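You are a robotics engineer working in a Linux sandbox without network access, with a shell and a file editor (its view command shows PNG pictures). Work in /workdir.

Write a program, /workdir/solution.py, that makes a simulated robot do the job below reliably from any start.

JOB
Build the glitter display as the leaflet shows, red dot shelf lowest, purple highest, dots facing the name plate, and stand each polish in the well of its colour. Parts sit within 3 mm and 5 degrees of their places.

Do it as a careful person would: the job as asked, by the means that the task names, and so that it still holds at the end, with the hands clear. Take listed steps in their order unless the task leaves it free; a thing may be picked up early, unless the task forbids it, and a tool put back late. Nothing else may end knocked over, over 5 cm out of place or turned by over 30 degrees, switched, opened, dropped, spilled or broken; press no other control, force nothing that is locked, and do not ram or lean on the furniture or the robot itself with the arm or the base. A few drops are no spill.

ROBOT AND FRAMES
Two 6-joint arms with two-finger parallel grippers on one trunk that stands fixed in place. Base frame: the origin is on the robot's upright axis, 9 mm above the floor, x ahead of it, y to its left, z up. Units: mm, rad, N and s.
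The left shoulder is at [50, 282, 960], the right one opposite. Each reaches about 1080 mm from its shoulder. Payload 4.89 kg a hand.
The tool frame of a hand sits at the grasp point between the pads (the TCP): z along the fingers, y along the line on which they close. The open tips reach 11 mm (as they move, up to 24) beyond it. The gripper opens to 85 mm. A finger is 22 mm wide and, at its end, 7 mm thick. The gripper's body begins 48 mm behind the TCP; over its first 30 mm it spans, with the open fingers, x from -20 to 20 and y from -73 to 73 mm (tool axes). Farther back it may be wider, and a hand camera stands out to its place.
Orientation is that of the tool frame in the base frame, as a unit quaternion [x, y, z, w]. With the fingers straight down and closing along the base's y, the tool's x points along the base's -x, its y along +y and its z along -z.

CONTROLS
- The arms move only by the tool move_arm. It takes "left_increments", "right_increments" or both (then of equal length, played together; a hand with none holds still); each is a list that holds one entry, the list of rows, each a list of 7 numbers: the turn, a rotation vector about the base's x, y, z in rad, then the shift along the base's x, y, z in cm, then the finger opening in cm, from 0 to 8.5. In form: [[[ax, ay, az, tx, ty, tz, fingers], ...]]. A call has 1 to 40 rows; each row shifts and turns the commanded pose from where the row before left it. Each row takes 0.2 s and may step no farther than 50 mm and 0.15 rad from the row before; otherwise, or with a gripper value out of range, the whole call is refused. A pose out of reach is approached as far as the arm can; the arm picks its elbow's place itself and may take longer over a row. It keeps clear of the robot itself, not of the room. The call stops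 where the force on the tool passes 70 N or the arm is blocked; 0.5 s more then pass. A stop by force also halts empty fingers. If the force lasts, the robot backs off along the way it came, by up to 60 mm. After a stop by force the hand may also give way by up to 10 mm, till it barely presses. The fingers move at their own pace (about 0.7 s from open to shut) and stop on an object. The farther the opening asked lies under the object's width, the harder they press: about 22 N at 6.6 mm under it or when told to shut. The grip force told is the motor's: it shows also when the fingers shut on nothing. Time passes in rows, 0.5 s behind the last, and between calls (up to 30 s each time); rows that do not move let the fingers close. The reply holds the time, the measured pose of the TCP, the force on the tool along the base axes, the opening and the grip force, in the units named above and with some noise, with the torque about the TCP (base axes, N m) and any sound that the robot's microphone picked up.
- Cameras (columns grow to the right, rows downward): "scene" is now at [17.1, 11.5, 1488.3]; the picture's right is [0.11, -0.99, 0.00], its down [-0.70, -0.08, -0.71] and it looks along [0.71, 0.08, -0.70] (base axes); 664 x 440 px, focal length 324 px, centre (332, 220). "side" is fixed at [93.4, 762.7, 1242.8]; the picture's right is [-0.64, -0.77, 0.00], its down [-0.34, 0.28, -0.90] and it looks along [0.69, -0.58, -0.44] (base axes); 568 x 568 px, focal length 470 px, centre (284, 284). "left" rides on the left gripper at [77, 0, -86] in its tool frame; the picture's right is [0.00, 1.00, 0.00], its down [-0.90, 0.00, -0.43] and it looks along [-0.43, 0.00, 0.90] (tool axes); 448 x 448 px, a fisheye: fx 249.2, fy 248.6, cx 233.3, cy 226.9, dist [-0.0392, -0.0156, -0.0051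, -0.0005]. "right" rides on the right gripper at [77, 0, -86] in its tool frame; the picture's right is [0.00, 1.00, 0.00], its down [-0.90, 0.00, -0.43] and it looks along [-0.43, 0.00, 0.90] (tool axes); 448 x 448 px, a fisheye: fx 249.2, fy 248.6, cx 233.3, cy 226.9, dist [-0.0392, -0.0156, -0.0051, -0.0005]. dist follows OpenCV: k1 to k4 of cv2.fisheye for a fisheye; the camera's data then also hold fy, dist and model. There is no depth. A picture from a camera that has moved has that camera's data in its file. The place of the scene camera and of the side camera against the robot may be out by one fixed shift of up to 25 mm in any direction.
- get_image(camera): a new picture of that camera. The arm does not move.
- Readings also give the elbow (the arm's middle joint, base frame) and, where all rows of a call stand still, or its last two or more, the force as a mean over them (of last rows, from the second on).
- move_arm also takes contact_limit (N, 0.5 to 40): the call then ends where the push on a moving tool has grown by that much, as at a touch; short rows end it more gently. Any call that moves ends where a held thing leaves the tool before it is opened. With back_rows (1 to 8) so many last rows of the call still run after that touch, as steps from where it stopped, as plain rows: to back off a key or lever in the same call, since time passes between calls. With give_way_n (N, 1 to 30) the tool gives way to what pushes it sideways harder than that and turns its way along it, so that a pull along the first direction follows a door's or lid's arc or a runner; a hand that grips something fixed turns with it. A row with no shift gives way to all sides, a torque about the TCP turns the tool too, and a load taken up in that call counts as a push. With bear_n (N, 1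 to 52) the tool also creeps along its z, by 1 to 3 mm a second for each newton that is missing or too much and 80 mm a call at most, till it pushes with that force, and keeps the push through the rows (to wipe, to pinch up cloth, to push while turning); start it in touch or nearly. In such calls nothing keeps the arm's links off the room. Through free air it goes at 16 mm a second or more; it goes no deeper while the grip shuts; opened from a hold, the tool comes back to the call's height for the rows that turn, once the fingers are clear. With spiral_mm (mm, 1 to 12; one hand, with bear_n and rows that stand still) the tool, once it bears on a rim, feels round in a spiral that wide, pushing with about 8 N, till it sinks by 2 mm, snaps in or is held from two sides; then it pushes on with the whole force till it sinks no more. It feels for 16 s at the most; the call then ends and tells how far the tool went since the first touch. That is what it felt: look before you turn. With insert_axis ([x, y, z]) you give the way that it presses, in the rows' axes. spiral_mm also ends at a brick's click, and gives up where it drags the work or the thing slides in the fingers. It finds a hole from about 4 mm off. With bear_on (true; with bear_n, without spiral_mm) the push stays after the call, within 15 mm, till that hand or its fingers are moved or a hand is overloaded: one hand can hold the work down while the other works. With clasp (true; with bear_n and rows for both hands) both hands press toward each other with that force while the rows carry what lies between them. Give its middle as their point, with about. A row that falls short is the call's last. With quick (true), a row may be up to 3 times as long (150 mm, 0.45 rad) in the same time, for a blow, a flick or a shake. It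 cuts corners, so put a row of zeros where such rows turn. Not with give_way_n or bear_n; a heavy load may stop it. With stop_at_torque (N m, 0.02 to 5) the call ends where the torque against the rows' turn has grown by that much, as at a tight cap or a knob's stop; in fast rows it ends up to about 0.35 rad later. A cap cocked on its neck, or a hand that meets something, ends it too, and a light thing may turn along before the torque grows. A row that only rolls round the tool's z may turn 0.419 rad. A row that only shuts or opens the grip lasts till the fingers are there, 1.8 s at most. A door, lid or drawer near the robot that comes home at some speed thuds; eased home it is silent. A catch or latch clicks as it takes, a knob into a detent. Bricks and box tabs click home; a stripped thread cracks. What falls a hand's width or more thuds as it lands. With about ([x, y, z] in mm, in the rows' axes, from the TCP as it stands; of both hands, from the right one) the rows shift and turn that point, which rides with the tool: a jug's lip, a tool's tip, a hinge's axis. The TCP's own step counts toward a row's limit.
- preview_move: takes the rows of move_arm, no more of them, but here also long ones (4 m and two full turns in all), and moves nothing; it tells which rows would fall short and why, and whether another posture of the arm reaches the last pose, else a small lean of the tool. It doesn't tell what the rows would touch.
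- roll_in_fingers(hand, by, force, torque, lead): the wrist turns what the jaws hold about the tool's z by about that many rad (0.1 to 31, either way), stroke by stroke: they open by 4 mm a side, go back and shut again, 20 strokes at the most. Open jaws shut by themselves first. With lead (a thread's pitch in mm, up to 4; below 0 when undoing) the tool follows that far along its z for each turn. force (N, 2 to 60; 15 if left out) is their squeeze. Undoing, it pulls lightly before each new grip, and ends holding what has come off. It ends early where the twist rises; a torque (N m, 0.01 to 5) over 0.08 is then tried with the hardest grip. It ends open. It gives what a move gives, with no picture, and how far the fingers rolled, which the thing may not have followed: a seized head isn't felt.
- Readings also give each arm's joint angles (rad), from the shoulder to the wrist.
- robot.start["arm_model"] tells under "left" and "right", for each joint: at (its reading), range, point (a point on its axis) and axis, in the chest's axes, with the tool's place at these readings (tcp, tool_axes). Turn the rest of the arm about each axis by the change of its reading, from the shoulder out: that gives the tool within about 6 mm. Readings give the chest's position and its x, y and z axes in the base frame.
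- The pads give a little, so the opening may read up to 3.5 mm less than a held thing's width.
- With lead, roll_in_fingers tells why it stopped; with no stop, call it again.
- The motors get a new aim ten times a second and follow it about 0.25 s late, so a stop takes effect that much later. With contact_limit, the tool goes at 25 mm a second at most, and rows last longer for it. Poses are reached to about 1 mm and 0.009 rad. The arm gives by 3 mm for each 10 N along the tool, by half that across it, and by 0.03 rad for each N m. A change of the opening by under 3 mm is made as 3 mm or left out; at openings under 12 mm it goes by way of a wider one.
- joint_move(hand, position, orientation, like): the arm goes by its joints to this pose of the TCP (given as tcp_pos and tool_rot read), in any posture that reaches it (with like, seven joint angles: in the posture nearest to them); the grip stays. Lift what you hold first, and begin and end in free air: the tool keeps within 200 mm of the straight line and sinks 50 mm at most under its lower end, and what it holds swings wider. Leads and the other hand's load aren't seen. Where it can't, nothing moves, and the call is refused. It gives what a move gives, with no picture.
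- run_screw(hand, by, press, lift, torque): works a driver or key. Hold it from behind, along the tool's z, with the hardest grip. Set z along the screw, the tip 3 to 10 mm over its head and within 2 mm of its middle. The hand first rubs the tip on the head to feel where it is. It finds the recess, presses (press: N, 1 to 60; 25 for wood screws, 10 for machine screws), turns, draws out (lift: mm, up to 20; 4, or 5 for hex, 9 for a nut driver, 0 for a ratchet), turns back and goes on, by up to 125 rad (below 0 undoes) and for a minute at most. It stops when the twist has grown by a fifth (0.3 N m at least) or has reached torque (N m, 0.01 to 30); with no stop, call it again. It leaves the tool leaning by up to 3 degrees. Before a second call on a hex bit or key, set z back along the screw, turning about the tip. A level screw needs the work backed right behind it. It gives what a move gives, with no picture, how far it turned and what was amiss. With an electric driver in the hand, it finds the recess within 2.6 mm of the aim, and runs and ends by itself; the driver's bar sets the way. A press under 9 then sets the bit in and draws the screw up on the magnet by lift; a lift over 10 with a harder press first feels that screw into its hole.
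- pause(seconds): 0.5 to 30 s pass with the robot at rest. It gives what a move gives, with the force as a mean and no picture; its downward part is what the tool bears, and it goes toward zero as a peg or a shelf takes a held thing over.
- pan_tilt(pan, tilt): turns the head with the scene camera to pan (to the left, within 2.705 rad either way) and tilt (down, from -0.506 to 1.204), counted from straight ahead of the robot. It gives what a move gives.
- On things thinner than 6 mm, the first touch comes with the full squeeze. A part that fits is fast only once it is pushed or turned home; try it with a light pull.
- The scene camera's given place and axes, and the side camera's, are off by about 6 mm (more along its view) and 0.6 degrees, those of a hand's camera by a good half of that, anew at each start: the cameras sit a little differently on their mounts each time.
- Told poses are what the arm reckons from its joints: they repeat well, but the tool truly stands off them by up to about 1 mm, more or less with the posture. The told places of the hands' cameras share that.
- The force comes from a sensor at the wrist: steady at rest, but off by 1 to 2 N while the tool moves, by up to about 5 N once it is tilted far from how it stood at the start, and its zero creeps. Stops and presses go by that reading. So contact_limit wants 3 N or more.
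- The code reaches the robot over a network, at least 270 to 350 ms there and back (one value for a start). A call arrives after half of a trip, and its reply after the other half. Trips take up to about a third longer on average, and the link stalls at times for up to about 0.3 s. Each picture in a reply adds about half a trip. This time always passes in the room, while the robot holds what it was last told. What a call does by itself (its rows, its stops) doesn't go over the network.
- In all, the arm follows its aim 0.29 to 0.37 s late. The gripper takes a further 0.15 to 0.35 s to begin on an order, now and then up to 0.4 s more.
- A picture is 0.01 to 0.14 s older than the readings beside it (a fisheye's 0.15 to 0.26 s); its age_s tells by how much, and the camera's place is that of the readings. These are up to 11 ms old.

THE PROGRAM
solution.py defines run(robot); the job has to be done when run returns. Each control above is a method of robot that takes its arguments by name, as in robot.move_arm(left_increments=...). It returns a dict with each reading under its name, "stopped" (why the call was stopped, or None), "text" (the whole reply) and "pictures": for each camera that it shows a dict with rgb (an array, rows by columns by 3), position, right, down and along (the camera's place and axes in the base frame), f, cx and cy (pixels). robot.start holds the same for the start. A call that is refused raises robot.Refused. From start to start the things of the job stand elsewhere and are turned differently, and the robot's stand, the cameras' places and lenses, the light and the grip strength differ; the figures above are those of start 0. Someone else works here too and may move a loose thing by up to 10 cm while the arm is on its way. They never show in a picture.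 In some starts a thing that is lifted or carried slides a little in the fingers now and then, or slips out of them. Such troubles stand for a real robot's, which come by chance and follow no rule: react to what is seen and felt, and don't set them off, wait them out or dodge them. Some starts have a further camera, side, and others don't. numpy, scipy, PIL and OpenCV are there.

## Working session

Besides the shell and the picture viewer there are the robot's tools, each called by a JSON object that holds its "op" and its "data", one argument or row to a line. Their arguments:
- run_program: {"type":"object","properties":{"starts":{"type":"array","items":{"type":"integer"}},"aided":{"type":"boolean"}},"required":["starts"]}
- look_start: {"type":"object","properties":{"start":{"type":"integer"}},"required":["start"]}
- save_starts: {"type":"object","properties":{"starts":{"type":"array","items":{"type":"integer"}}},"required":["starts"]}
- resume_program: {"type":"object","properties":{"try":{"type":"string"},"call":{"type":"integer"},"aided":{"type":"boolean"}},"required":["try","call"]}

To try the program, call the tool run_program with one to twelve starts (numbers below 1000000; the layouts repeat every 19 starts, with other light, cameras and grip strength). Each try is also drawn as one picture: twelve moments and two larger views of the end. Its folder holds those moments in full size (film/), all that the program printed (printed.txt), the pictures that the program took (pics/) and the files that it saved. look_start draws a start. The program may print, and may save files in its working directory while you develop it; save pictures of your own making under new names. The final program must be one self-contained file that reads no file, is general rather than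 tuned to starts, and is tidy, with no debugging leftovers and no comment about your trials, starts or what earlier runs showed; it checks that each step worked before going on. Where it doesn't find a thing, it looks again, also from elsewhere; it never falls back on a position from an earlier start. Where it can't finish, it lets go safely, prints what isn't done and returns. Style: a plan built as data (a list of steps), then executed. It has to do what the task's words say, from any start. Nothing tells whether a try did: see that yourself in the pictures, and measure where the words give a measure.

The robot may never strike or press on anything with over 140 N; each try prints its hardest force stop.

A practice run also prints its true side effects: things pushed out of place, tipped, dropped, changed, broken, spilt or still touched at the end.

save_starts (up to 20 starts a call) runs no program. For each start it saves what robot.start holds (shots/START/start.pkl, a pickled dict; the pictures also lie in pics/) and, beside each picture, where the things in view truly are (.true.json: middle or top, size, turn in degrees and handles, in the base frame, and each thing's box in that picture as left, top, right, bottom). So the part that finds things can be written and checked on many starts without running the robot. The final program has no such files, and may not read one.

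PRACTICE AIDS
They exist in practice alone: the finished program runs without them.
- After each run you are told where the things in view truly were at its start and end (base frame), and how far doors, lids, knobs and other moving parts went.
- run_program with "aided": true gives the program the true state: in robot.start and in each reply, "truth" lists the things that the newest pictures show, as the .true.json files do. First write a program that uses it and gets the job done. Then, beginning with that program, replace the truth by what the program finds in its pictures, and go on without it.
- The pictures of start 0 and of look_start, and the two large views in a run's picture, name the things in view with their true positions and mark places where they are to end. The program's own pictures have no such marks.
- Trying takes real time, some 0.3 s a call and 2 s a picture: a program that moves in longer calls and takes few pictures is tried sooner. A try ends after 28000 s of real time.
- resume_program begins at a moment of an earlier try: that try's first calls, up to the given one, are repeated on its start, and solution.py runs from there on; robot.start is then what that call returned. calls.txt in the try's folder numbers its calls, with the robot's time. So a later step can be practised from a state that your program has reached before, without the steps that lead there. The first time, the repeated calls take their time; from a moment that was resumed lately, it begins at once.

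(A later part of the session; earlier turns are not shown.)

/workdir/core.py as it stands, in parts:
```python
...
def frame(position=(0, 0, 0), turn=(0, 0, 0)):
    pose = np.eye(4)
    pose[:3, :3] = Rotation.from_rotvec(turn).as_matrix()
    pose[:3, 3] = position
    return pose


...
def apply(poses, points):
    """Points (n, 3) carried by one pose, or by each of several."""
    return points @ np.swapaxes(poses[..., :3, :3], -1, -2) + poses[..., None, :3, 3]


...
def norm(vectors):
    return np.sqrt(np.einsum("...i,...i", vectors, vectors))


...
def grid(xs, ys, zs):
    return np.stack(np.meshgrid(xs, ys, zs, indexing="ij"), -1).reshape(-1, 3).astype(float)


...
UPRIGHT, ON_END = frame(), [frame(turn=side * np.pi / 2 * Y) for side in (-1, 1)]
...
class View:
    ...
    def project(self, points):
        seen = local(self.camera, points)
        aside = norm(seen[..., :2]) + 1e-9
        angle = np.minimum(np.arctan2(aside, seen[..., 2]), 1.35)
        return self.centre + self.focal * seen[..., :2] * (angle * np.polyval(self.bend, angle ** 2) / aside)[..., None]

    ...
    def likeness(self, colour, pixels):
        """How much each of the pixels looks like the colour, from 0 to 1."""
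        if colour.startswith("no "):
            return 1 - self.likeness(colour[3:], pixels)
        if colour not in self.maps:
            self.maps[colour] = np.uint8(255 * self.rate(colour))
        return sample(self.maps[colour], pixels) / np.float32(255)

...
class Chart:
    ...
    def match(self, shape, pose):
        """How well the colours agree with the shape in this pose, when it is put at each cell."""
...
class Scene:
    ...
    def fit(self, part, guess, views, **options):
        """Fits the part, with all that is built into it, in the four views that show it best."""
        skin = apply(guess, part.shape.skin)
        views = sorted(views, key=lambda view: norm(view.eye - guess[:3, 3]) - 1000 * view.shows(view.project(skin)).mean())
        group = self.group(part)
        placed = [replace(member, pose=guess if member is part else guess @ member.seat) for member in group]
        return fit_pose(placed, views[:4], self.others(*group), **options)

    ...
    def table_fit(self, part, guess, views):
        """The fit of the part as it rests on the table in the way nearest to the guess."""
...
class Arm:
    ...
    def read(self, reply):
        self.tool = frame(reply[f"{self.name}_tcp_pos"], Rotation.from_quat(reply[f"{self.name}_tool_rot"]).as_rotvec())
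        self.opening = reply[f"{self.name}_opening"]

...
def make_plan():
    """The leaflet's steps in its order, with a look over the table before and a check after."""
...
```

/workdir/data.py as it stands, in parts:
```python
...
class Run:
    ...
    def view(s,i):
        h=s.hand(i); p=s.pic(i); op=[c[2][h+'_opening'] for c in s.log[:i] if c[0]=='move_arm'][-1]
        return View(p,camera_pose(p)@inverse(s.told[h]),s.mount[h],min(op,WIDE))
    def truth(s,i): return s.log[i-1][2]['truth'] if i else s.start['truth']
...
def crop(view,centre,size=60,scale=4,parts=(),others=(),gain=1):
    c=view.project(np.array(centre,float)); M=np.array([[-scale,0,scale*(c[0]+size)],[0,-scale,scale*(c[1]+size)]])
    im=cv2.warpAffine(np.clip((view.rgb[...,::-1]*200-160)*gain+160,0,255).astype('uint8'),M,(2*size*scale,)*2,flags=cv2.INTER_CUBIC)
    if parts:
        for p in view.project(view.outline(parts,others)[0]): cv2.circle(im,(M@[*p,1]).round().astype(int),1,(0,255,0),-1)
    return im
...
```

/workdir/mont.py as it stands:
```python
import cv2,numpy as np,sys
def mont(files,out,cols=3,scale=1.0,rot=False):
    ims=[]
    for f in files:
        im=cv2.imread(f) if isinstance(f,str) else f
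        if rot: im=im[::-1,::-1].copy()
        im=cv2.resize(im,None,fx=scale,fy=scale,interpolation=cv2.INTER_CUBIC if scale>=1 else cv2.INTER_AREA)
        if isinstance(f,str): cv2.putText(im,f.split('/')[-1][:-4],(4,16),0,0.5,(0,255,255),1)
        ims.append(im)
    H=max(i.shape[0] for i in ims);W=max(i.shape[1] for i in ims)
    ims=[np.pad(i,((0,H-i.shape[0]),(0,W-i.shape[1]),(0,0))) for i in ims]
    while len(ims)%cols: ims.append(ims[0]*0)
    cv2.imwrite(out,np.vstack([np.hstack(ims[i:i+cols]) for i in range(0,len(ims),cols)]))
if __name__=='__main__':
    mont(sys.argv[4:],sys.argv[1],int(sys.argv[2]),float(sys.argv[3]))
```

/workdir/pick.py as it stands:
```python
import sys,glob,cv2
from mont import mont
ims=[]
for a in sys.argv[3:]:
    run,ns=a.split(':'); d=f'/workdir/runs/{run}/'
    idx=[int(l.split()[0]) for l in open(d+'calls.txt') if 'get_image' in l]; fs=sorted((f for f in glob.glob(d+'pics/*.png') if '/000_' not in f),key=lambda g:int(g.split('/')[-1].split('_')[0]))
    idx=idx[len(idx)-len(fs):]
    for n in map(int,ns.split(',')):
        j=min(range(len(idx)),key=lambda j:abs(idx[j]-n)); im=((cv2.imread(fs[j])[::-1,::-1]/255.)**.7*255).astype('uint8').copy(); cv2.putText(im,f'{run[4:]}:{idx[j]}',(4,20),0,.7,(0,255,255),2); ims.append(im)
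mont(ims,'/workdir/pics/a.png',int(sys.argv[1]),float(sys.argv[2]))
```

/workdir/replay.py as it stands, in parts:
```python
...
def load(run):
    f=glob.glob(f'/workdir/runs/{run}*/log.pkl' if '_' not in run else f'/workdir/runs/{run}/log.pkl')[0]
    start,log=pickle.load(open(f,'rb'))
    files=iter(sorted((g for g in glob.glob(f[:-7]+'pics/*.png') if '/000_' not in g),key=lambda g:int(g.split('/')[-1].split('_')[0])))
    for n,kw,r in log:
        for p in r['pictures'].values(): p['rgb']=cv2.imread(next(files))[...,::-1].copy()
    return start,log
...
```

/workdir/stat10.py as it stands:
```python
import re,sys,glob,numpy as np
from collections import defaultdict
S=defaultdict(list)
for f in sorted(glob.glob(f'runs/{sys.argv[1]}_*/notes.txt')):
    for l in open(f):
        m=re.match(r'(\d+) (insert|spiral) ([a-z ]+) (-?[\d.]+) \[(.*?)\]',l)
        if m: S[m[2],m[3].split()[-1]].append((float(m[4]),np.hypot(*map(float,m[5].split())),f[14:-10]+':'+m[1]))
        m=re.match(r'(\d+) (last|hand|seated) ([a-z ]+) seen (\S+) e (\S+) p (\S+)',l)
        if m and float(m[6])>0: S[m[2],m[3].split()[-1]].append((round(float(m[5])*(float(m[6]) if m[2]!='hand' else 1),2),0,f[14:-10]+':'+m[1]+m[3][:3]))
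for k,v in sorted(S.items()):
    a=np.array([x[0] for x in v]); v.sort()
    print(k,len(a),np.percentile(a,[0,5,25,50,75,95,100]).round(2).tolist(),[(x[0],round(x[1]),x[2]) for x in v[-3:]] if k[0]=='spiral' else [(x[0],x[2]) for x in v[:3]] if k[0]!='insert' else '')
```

```bash
cd /workdir && cat t_sag2.py; cat data.py; cat replay.py; python3 pick.py 3 1 011_start24:55,57,63
```

```text
import pickle,numpy as np
o=pickle.load(open('/tmp/sag0.pkl','rb'))+pickle.load(open('/tmp/sag1.pkl','rb')); print(len(o))
for n,j,p,t,e0,fs in o:
    k=int(np.argmax([f[0]-0.01*f[2] for f in fs])); f=fs[k]
    if t>2.5 or f[2]>(6 if 'pol' in p else 3.2): print(n,j,p,'true %.1f e0 %.2f'%(t,e0),k,' '.join('[e%.2f g%.1f r%.0f]'%(f[0],f[2],f[3]) for f in fs))
"""Views with truth from a recorded run."""
import glob,pickle,os,cv2,numpy as np
from dev import *
class Run:
    def __init__(s,name):
        s.d=d=f'/workdir/runs/{name}/'; s.name=name; s.start,s.log=pickle.load(open(d+'log.pkl','rb'))
        s.idx=[i+1 for i,c in enumerate(s.log) if c[0]=='get_image']
        s.files=dict(zip(s.idx,sorted((f for f in glob.glob(d+'pics/*.png') if '/000_' not in f),key=lambda g:int(g.split('/')[-1].split('_')[0]))))
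        s.told={h:inverse(frame(s.start[h+'_tcp_pos'],Rotation.from_quat(s.start[h+'_tool_rot']).as_rotvec()))@camera_pose(s.start['pictures'][h]) for h in('left','right')}
        f=f'/tmp/mount_{name}.pkl'
        if not os.path.exists(f): pickle.dump({h:calibrate([s.pic(i) for i in [i for i in s.idx if s.hand(i)==h][:5 if name<"010" else 7]],s.told[h]) for h in s.told},open(f,'wb'))
        s.mount=pickle.load(open(f,'rb')); s.notes=open(d+'notes.txt').read().split('\n')
        if s.start.get('truth'): s.table=s.start['truth'][0]['foot_top_z'][0]
    def hand(s,i): return s.log[i-1][1]['camera']
    def pic(s,i): return dict(s.log[i-1][2]['pictures'][s.hand(i)],rgb=cv2.imread(s.files[i])[...,::-1].copy())
    def view(s,i):
        h=s.hand(i); p=s.pic(i); op=[c[2][h+'_opening'] for c in s.log[:i] if c[0]=='move_arm'][-1]
        return View(p,camera_pose(p)@inverse(s.told[h]),s.mount[h],min(op,WIDE))
    def truth(s,i): return s.log[i-1][2]['truth'] if i else s.start['truth']
    def true_pose(s,part,i=0,near=None):
        key={'polish':part.name.split()[0]+' glitter','cheek':'cheek'}.get(part.kind,part.name); tt=[t for t in s.truth(i) if key in t['name']]
        if not tt: return None
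        t=tt[-1] if part.name=='right cheek' else tt[0]
        return frame(t['centre'],np.radians(t['yaw'])*Z)@frame(turn=np.radians(t['tilt'])*X)@frame(-Z*{'polish':27,'cheek':45.6,'shelf':8,'plate':15,'plinth':11}[part.kind])
def crop(view,centre,size=60,scale=4,parts=(),others=(),gain=1):
    c=view.project(np.array(centre,float)); M=np.array([[-scale,0,scale*(c[0]+size)],[0,-scale,scale*(c[1]+size)]])
    im=cv2.warpAffine(np.clip((view.rgb[...,::-1]*200-160)*gain+160,0,255).astype('uint8'),M,(2*size*scale,)*2,flags=cv2.INTER_CUBIC)
    if parts:
        for p in view.project(view.outline(parts,others)[0]): cv2.circle(im,(M@[*p,1]).round().astype(int),1,(0,255,0),-1)
    return im
RUNS=[os.path.basename(d) for d in sorted(glob.glob('/workdir/runs/010_*')) if os.path.exists(d+"/log.pkl")]
import sys,pickle,glob,cv2
def load(run):
    f=glob.glob(f'/workdir/runs/{run}*/log.pkl' if '_' not in run else f'/workdir/runs/{run}/log.pkl')[0]
    start,log=pickle.load(open(f,'rb'))
    files=iter(sorted((g for g in glob.glob(f[:-7]+'pics/*.png') if '/000_' not in g),key=lambda g:int(g.split('/')[-1].split('_')[0])))
    for n,kw,r in log:
        for p in r['pictures'].values(): p['rgb']=cv2.imread(next(files))[...,::-1].copy()
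    return start,log
class Stop(BaseException): pass
class Fake:
    REPLAY=True
    class Refused(Exception): pass
    def __init__(s,run,upto=10**9): s.start,s.log=load(run); s.i=0; s.upto=upto
    def nxt(s,name):
        if s.i>=min(s.upto,len(s.log)) or s.log[s.i][0]!=name: raise Stop(s.i)
        s.i+=1; return s.log[s.i-1][2]
    def move_arm(s,**k): return s.nxt('move_arm')
    def get_image(s,**k): return s.nxt('get_image')
    def pause(s,**k): return s.nxt('pause')
if __name__=='__main__':
    import dev
    try: dev.run(Fake(sys.argv[1],*map(int,sys.argv[2:])))
    except Stop as e: print('replay stopped',e)
```

View /workdir/pics/a.png

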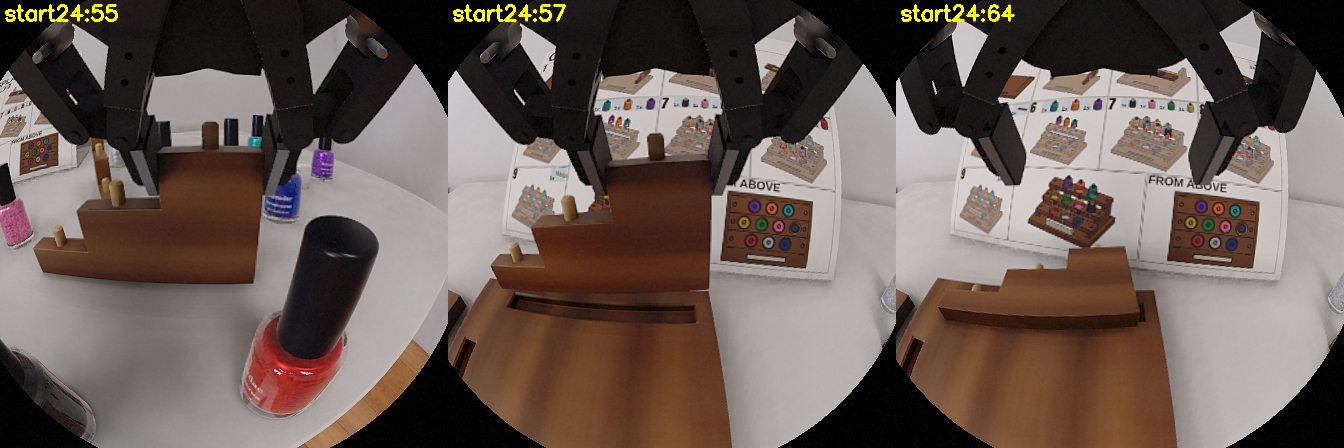

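```bash
cd /workdir && python3 stat10.py '01[01]' | cut -c1-230
```

```text
('hand', 'cheek') 85 [0.22, 0.6, 0.74, 0.85, 0.92, 0.98, 0.99] [(0.22, '24:57lef'), (0.55, '35:44lef'), (0.57, '28:60rig')]
('hand', 'plate') 42 [0.79, 0.79, 0.87, 0.95, 1.0, 1.0, 1.0] [(0.79, '19:431nam'), (0.79, '27:314nam'), (0.79, '34:316nam')]
('hand', 'polish') 403 [0.22, 0.41, 0.58, 0.7, 0.79, 0.9, 1.0] [(0.22, '23:279gol'), (0.26, '23:282gol'), (0.3, '22:298nav')]
('hand', 'shelf') 134 [0.53, 0.68, 0.78, 0.82, 0.87, 0.92, 0.95] [(0.53, '21:78red'), (0.61, '23:96red'), (0.63, '20:271gol')]
('insert', 'cheek') 43 [-0.3, -0.2, 0.1, 6.0, 6.55, 7.89, 8.3] 
('insert', 'plate') 20 [-0.1, -0.1, -0.0, 6.4, 7.1, 9.49, 11.2] 
('insert', 'polish') 201 [-1.0, -0.8, -0.7, -0.5, -0.4, -0.2, 25.0] 
('insert', 'shelf') 60 [-0.5, -0.4, -0.2, -0.0, 0.1, 6.91, 11.6] 
('last', 'cheek') 67 [0.09, 0.64, 0.9, 0.94, 0.97, 0.99, 1.0] [(0.09, '29:413lef'), (0.3, '36:361lef'), (0.61, '35:34lef')]
('last', 'plate') 26 [0.37, 0.74, 0.82, 0.92, 0.98, 1.0, 1.0] [(0.37, '35:381nam'), (0.73, '20:508nam'), (0.76, '21:345nam')]
('last', 'plinth') 342 [0.24, 0.55, 0.65, 0.73, 0.81, 0.89, 1.0] [(0.24, '24:66pli'), (0.47, '20:430pli'), (0.48, '38:343pli')]
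('last', 'polish') 218 [0.19, 0.33, 0.52, 0.66, 0.78, 0.9, 0.95] [(0.19, '23:340nav'), (0.19, '35:326red'), (0.2, '20:435nav')]
('last', 'shelf') 90 [0.0, 0.69, 0.87, 0.89, 0.92, 0.94, 0.98] [(0.0, '20:97red'), (0.0, '22:95red'), (0.0, '30:114gol')]
('seated', 'cheek') 42 [0.07, 0.74, 0.8, 0.83, 0.87, 0.9, 0.9] [(0.07, '24:66lef'), (0.62, '19:138rig'), (0.74, '20:66lef')]
('seated', 'plate') 40 [0.59, 0.61, 0.8, 0.86, 0.92, 0.97, 1.0] [(0.59, '33:323nam'), (0.6, '20:523nam'), (0.61, '36:332nam')]
('seated', 'polish') 398 [0.29, 0.37, 0.49, 0.58, 0.68, 0.82, 0.89] [(0.29, '24:320bla'), (0.31, '21:302sil'), (0.31, '30:380sil')]
('seated', 'shelf') 93 [0.55, 0.64, 0.74, 0.79, 0.83, 0.88, 0.91] [(0.55, '34:334gol'), (0.59, '20:531gol'), (0.59, '29:338gol')]
('spiral', 'cheek') 29 [-6.0, -3.5, -2.0, -0.7, -0.4, 1.36, 4.8] [(0.1, 2, '36:61'), (2.2, 4, '24:59'), (4.8, 5, '35:42')]
('spiral', 'plate') 13 [-0.3, -0.3, -0.2, 0.0, 0.6, 1.0, 1.3] [(0.8, 1, '37:407'), (0.8, 2, '29:323'), (1.3, 3, '23:403')]
('spiral', 'shelf') 5 [-0.6, -0.58, -0.5, -0.5, -0.4, -0.08, 0.0] [(-0.5, 3, '20:273'), (-0.4, 6, '21:80'), (-0.0, 2, '23:98')]
```

```bash
cd /workdir && for s in 21 35; do grep -E "name plate" runs/011_start$s/notes.txt | grep -E "MOVE|ident|grip|Try" | cut -c1-150; done; grep -E "orange polish" runs/011_start25/notes.txt | grep -E "MOVE|ident|grip|Try" | cut -c1-150;  grep -E "teal polish" runs/011_start30/notes.txt | grep -E "MOVE|ident|grip|Try" | cut -c1-150; grep -E "ident" runs/011_start*/notes.txt | grep -E ":(2[0-9]|3[01]) " | cut -c10-130
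```

```text
320 MOVE name plate right lean 0 roll -0.4>-1.0 at [26.8 0.0 27.0] cost 8.8 final True goal [746.2 14.7 747.6]
327 grip name plate 12.0
Trying to seat the name plate: it slipped out of the fingers
341 ident name plate seen 1.00 e 0.95 p 1.00 d[0.0 0.0 0.0][-0.0 -0.0 47.4] T[-1.4 -1.0 1.5] y0.4
341 MOVE name plate right lean 0 roll -0.4>-1.1 at [-26.7 0.0 27.0] cost 8.8 final True goal [746.2 14.7 747.6]
348 grip name plate 12.0
341 MOVE name plate left lean 0 roll 1.3>0.2 at [26.7 -0.0 27.0] cost 10.5 final True goal [931.0 72.8 753.3]
349 grip name plate 12.1
Trying to seat the name plate: it slipped out of the fingers
364 ident name plate seen 1.00 e 0.50 p 0.81 d[0.0 0.0 0.0][-0.0 -0.0 39.0] T[-4.9 5.4 9.3] y0.0 tilt90
364 ident name plate seen 1.00 e 0.83 p 0.94 d[0.0 0.0 6.0][86.2 30.3 30.3] T[-0.5 -0.0 0.3] y-0.2 tilt90
364 MOVE name plate left lean 42 roll 1.7>-0.0 at [-30.0 12.0 15.0] cost 39.4 final False goal [660.0 -100.0 799.3]
372 grip name plate 29.9
381 MOVE name plate left lean 36 roll -1.1>-0.0 at [-26.7 0.0 31.4] cost 20.2 final False goal [700.0 -140.0 739.3]
388 grip name plate 12.1
397 MOVE name plate left lean 0 roll -0.0>-2.9 at [26.8 -0.0 27.0] cost 10.7 final True goal [931.0 72.8 753.3]
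404 grip name plate 12.1
141 MOVE orange polish right lean 24 roll -0.1>0.1 at [0.0 0.0 63.0] cost 0.8 final True goal [898.4 33.4 832.7]
148 grip orange polish 18.7
Trying to seat the orange polish: it slipped out of the fingers
162 ident orange polish seen 1.00 e 0.81 p 0.85 d[0.0 0.0 0.0][0.0 0.0 -0.0] T[-1.0 -0.9 0.2]
162 MOVE orange polish right lean 30 roll -0.1>-0.7 at [-0.0 0.0 63.0] cost 1.0 final True goal [898.4 33.4 832.7]
169 grip orange polish 18.7
158 MOVE teal polish right lean 30 roll -0.0>0.0 at [-0.0 0.0 63.0] cost 5.7 final False goal [720.0 120.0 741.2]
166 grip teal polish 18.9
Trying to seat the teal polish: it slipped out of the fingers
179 ident teal polish seen 1.00 e 0.00 p 0.00 d[0.0 0.0 0.0][0.0 0.0 2.9] T[28.0 105.1 9.2] tilt93
179 ident teal polish seen 1.00 e 0.99 p 1.00 d[0.0 0.0 17.0][129.5 2.0 -123.2] T[-2.3 -1.5 -2.1] tilt93
179 MOVE teal polish right lean 60 roll -0.1>-0.7 at [-3.8 -0.0 63.0] cost 8.9 final False goal [720.0 -120.0 741.2]
186 grip teal polish 18.9
195 MOVE teal polish left lean 24 roll -0.0>0.1 at [0.0 -0.0 63.0] cost 0.6 final True goal [1000.4 193.0 839.7]
203 grip teal polish 18.9
start22/notes.txt:30 ident name plate seen 1.00 e 0.76 p 0.84 d[0.0 0.0 0.0][-0.0 -0.0 90.2] T[-1.4 -0.4 1.5] y0.2
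```

View /workdir/runs/011_start35/film.png

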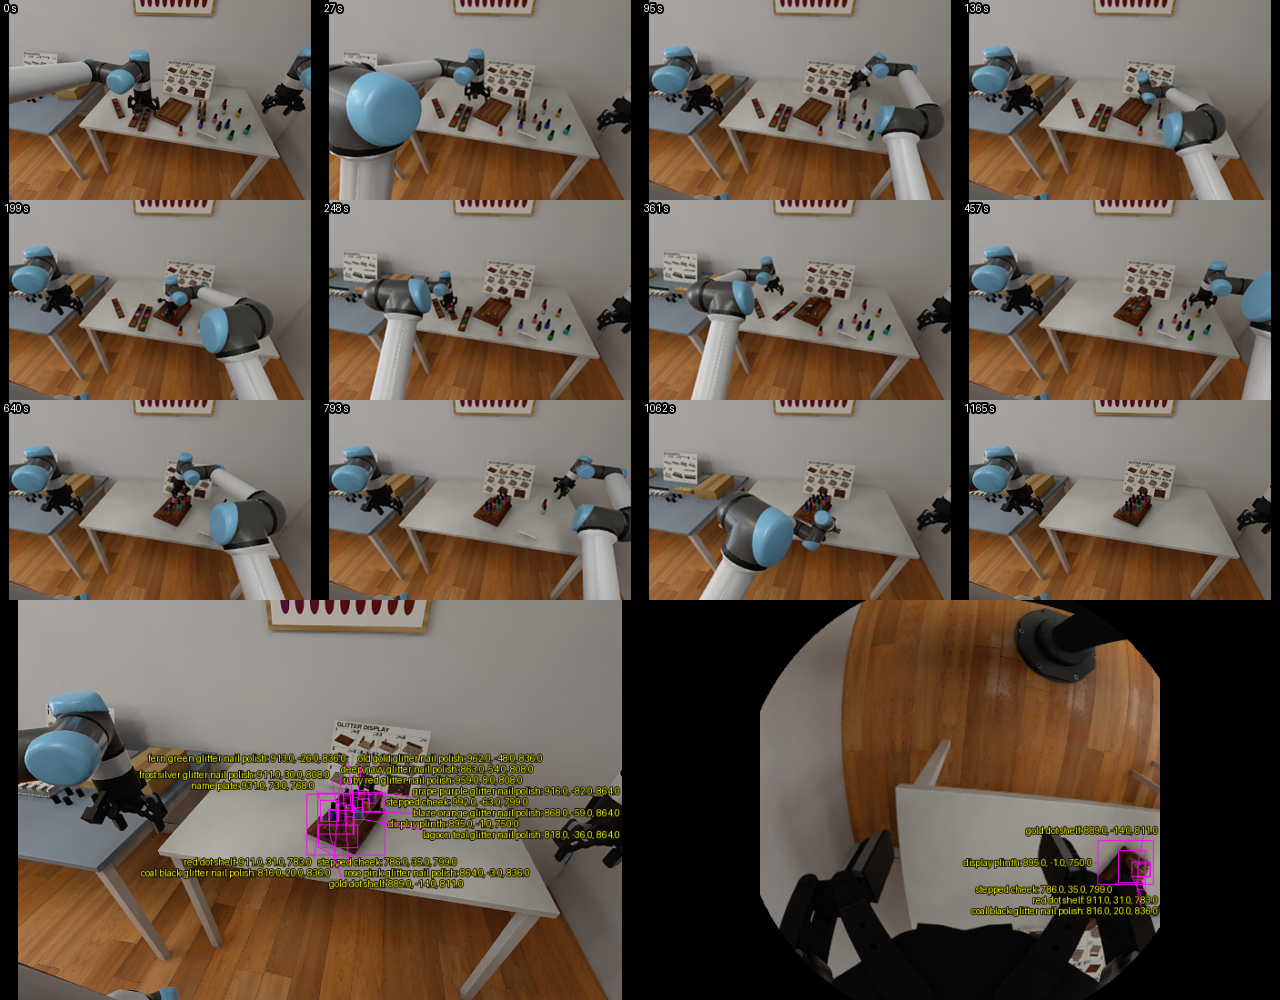

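```bash
cd /workdir && cat > t_flip.py <<'E'
from data import *
from mont import mont
R=Run('011_start35'); print([ (t['name'],t['tilt']) for t in R.truth(R.idx[-1]) if t['tilt'] or 'plate' in t['name']])
plan=make_plan(); sc=Scene([s.part for s in plan if s.part]); sc.table=R.table; p=sc.parts[-1]
ids=[i for i in R.idx if 352<i<=364]; V=[R.view(i) for i in ids]
t=[t for t in R.truth(364) if 'plate' in t['name']][0]; ims=[]
for a in (0,180):
    pose=frame(t['centre'],np.radians(t['yaw']+a)*Z)@frame(turn=np.pi/2*X)@frame(-15*Z)
    f=sc.table_fit(p,pose,V); print(a,f.seen,round(f.edges,2),round(f.paint,2))
    for c,pts in p.shape.face_paint.items(): print(c,[round(float(v.likeness(c,v.project(apply(f.pose,pts))).mean()),2) for v in V])
ims=[crop(v,t['centre'],60,3) for v in V[:2]]
for i in (380,396):
    i=min(R.idx,key=lambda j:abs(j-i)); t=[t for t in R.truth(i) if 'plate' in t['name']][0]; ims.append(crop(R.view(i),t['centre'],90,2))
mont(ims,'pics/a.png',4,1)
E
python3 t_flip.py
```

```text
[('name plate', 0)]
0 1.0 0.83 0.34
white [0.57, 0.4, 0.37, 0.6]
letters [0.1, 0.03, 0.09, 0.11]
no white [1.0, 1.0, 1.0, 1.0]
180 1.0 0.82 0.94
white [1.0, 0.98, 1.0, 1.0]
letters [0.94, 0.69, 0.83, 0.84]
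no white [1.0, 1.0, 1.0, 1.0]
```

View /workdir/pics/a.png

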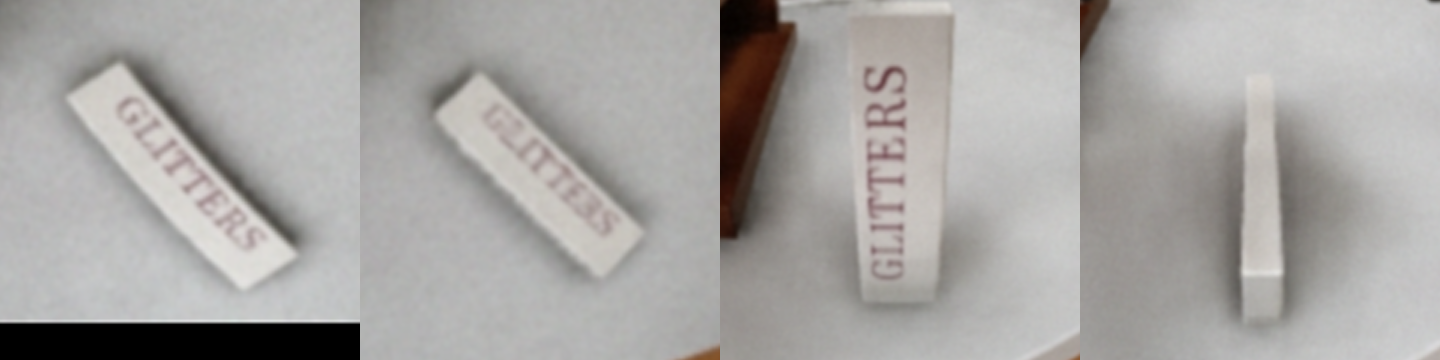

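```bash
cd /workdir && grep -E "^(36[5-9]|3[789][0-9]) (cmp|last) name plate" runs/011_start35/notes.txt | cut -c1-150; cat > t_end.py <<'E'
from data import *
from mont import mont
R=Run('011_start35')
plan=make_plan(); sc=Scene([s.part for s in plan if s.part]); sc.table=R.table; p=sc.parts[-1]
ids=[i for i in R.idx if 374<i<=387]; V=[R.view(i) for i in ids]; print(ids)
t=[t for t in R.truth(ids[1]) if 'plate' in t['name']][0]; print(t['centre'],t['yaw'],t['tilt'])
best=max((sc.fit(p,frame(t['centre'],np.radians(a)*Z)@r@frame(-15*Z),V) for a in range(0,360,30) for r in ON_END[:1]),key=lambda f:f.edges)
print(best.pose.round(2),best.edges,best.paint)
for v in V:
    f=sc.fit(p,best.pose,[v]); print(round(f.seen,2),round(f.edges,2),round(f.paint,2),[round(float(v.likeness('letters',v.project(apply(best.pose,grid(np.linspace(-40,40,9),[0],[z])))).mean()),2) for z in (20,10)],v.likeness('white',v.project(apply(best.pose,grid([59*best.pose[2,0]],[0],[5,15,25])))).round(2))
mont([crop(v,t['centre'],175,1,[replace(p,pose=best.pose)]) for v in V],'pics/a.png',4,1)
E
python3 t_end.py
```

```text
369 cmp name plate seen 1.00 e 0.78 p 0.92 d[1.4 0.3 0.0][-0.0 0.0 0.0] T[0.9 0.3 0.3] y-0.2 tilt90
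369 last name plate seen 1.00 e 1.00 p 0.90 d[-0.2 -0.1 -0.0][-0.0 0.0 -0.0] T[0.8 0.2 0.3] y-0.2 tilt90
381 cmp name plate seen 1.00 e 0.69 p 0.71 d[0.1 0.9 0.0][-0.0 -0.0 1.1] T[0.4 0.0 0.3] y82.2 tilt90
381 last name plate seen 1.00 e 0.66 p 0.56 d[-0.7 -0.2 -0.5][-0.0 0.0 -1.0] T[-0.1 -0.3 -0.2] y65.8 tilt90
385 cmp name plate seen 1.00 e 0.82 p 0.62 d[-0.3 0.1 0.0][-0.0 0.0 -0.5] T[0.3 0.1 0.3] y60.2 tilt90
385 last name plate seen 1.00 e 0.94 p 0.82 d[-0.6 0.0 -0.5][-0.0 0.0 -1.0] T[-0.1 -0.0 -0.3] y30.9 tilt90
397 cmp name plate seen 1.00 e 0.84 p 0.96 d[-0.6 0.2 0.0][-0.0 -0.0 -0.1] T[-0.6 0.2 0.3] y-0.1
397 last name plate seen 1.00 e 0.77 p 1.00 d[0.0 0.0 -0.1][-0.0 0.0 -0.2] T[-0.5 0.2 0.2] y-0.3
[379, 381, 383, 385]
[667.0, -86.0, 799.0] -120.0 90
[[ -0.   -0.9  -0.5 674.6]
 [  0.    0.5  -0.9 -72.9]
 [  1.   -0.    0.  799.1]
 [  0.    0.    0.    1. ]] 0.7527675276752768 0.6655531601132797
1.0 0.8 0.32 [0.0, 0.92] [0.  0.8 0.6]
1.0 0.66 0.39 [0.81, 0.85] [1.  1.  0.9]
1.0 0.82 0.56 [0.78, 0.21] [1. 1. 1.]
1.0 0.95 0.91 [0.01, 0.03] [1.  1.  0.9]
```

View /workdir/pics/a.png

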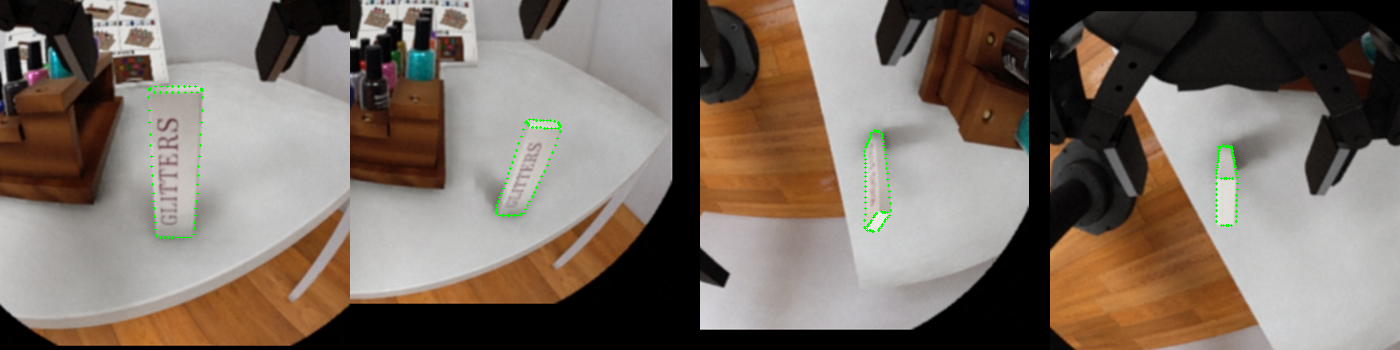

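```bash
cd /workdir && cat > slips.py <<'E'
import pickle,glob,sys,re,numpy as np
for d in sorted(glob.glob(f'runs/{sys.argv[1]}_*')):
    try: st,log=pickle.load(open(d+'/log.pkl','rb'))
    except Exception: continue
    notes=open(d+'/notes.txt').read().splitlines()
    for i,(n,kw,r) in enumerate(log):
        if n=='move_arm' and 'left the tool' in (r['stopped'] or ''):
            h='left' if 'left_increments' in kw else 'right'
            g=[l for l in notes if re.match(r'\d+ grip',l) and int(l.split()[0])<=i][-1]; r0=log[int(g.split()[0])-1][2]
            name=' '.join(g.split()[2:-1]); key=name.split()[0]+' glitter' if 'polish' in name else name.replace('left ','').replace('right ','')
            p=np.array(r[h+'_tcp_pos']); nx=[x[2].get('truth') for x in log[i:] if x[0]=='get_image'][:4]
            tt=[t for T in nx for t in T or [] if key in t['name']]
            t=min(tt[::-1],key=lambda t:np.linalg.norm(p-t['centre'])//150) if tt else None
            print(d[5:8],d[14:],i,name,'d',(p-r0[h+'_tcp_pos']).round(),f"{r['t']-r0['t']:.1f}s",'landed',t and (np.array(t['centre'])-r0[h+'_tcp_pos'])[:2].round(),t and t['tilt'])
E
python3 slips.py '01[01]'
```

```text
010 19 38 pink polish d [-84.  89.  50.] 2.8s landed [ -6. 109.] 93
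010 19 226 purple dot shelf d [  43. -188.  126.] 3.2s landed None None
010 23 305 gold polish d [ 5. 73. 20.] 2.6s landed [-2.  5.] 0
010 36 364 left cheek d [  -7. -119.   84.] 3.2s landed [177.  43.] 10
011 21 328 name plate d [16.  4. 60.] 2.4s landed [-17. -18.] 0
011 24 99 left cheek d [-1. -6. 69.] 1.8s landed [ 43. -31.] 90
011 25 149 orange polish d [-25.  66.  41.] 2.6s landed [6. 1.] 0
011 28 112 purple dot shelf d [ 21. -53.  40.] 2.4s landed None None
011 30 166 teal polish d [-38.  46.  41.] 1.9s landed [-59. -58.] 93
011 35 350 name plate d [ 68.  81. 164.] 3.1s landed [49. 32.] 90
```

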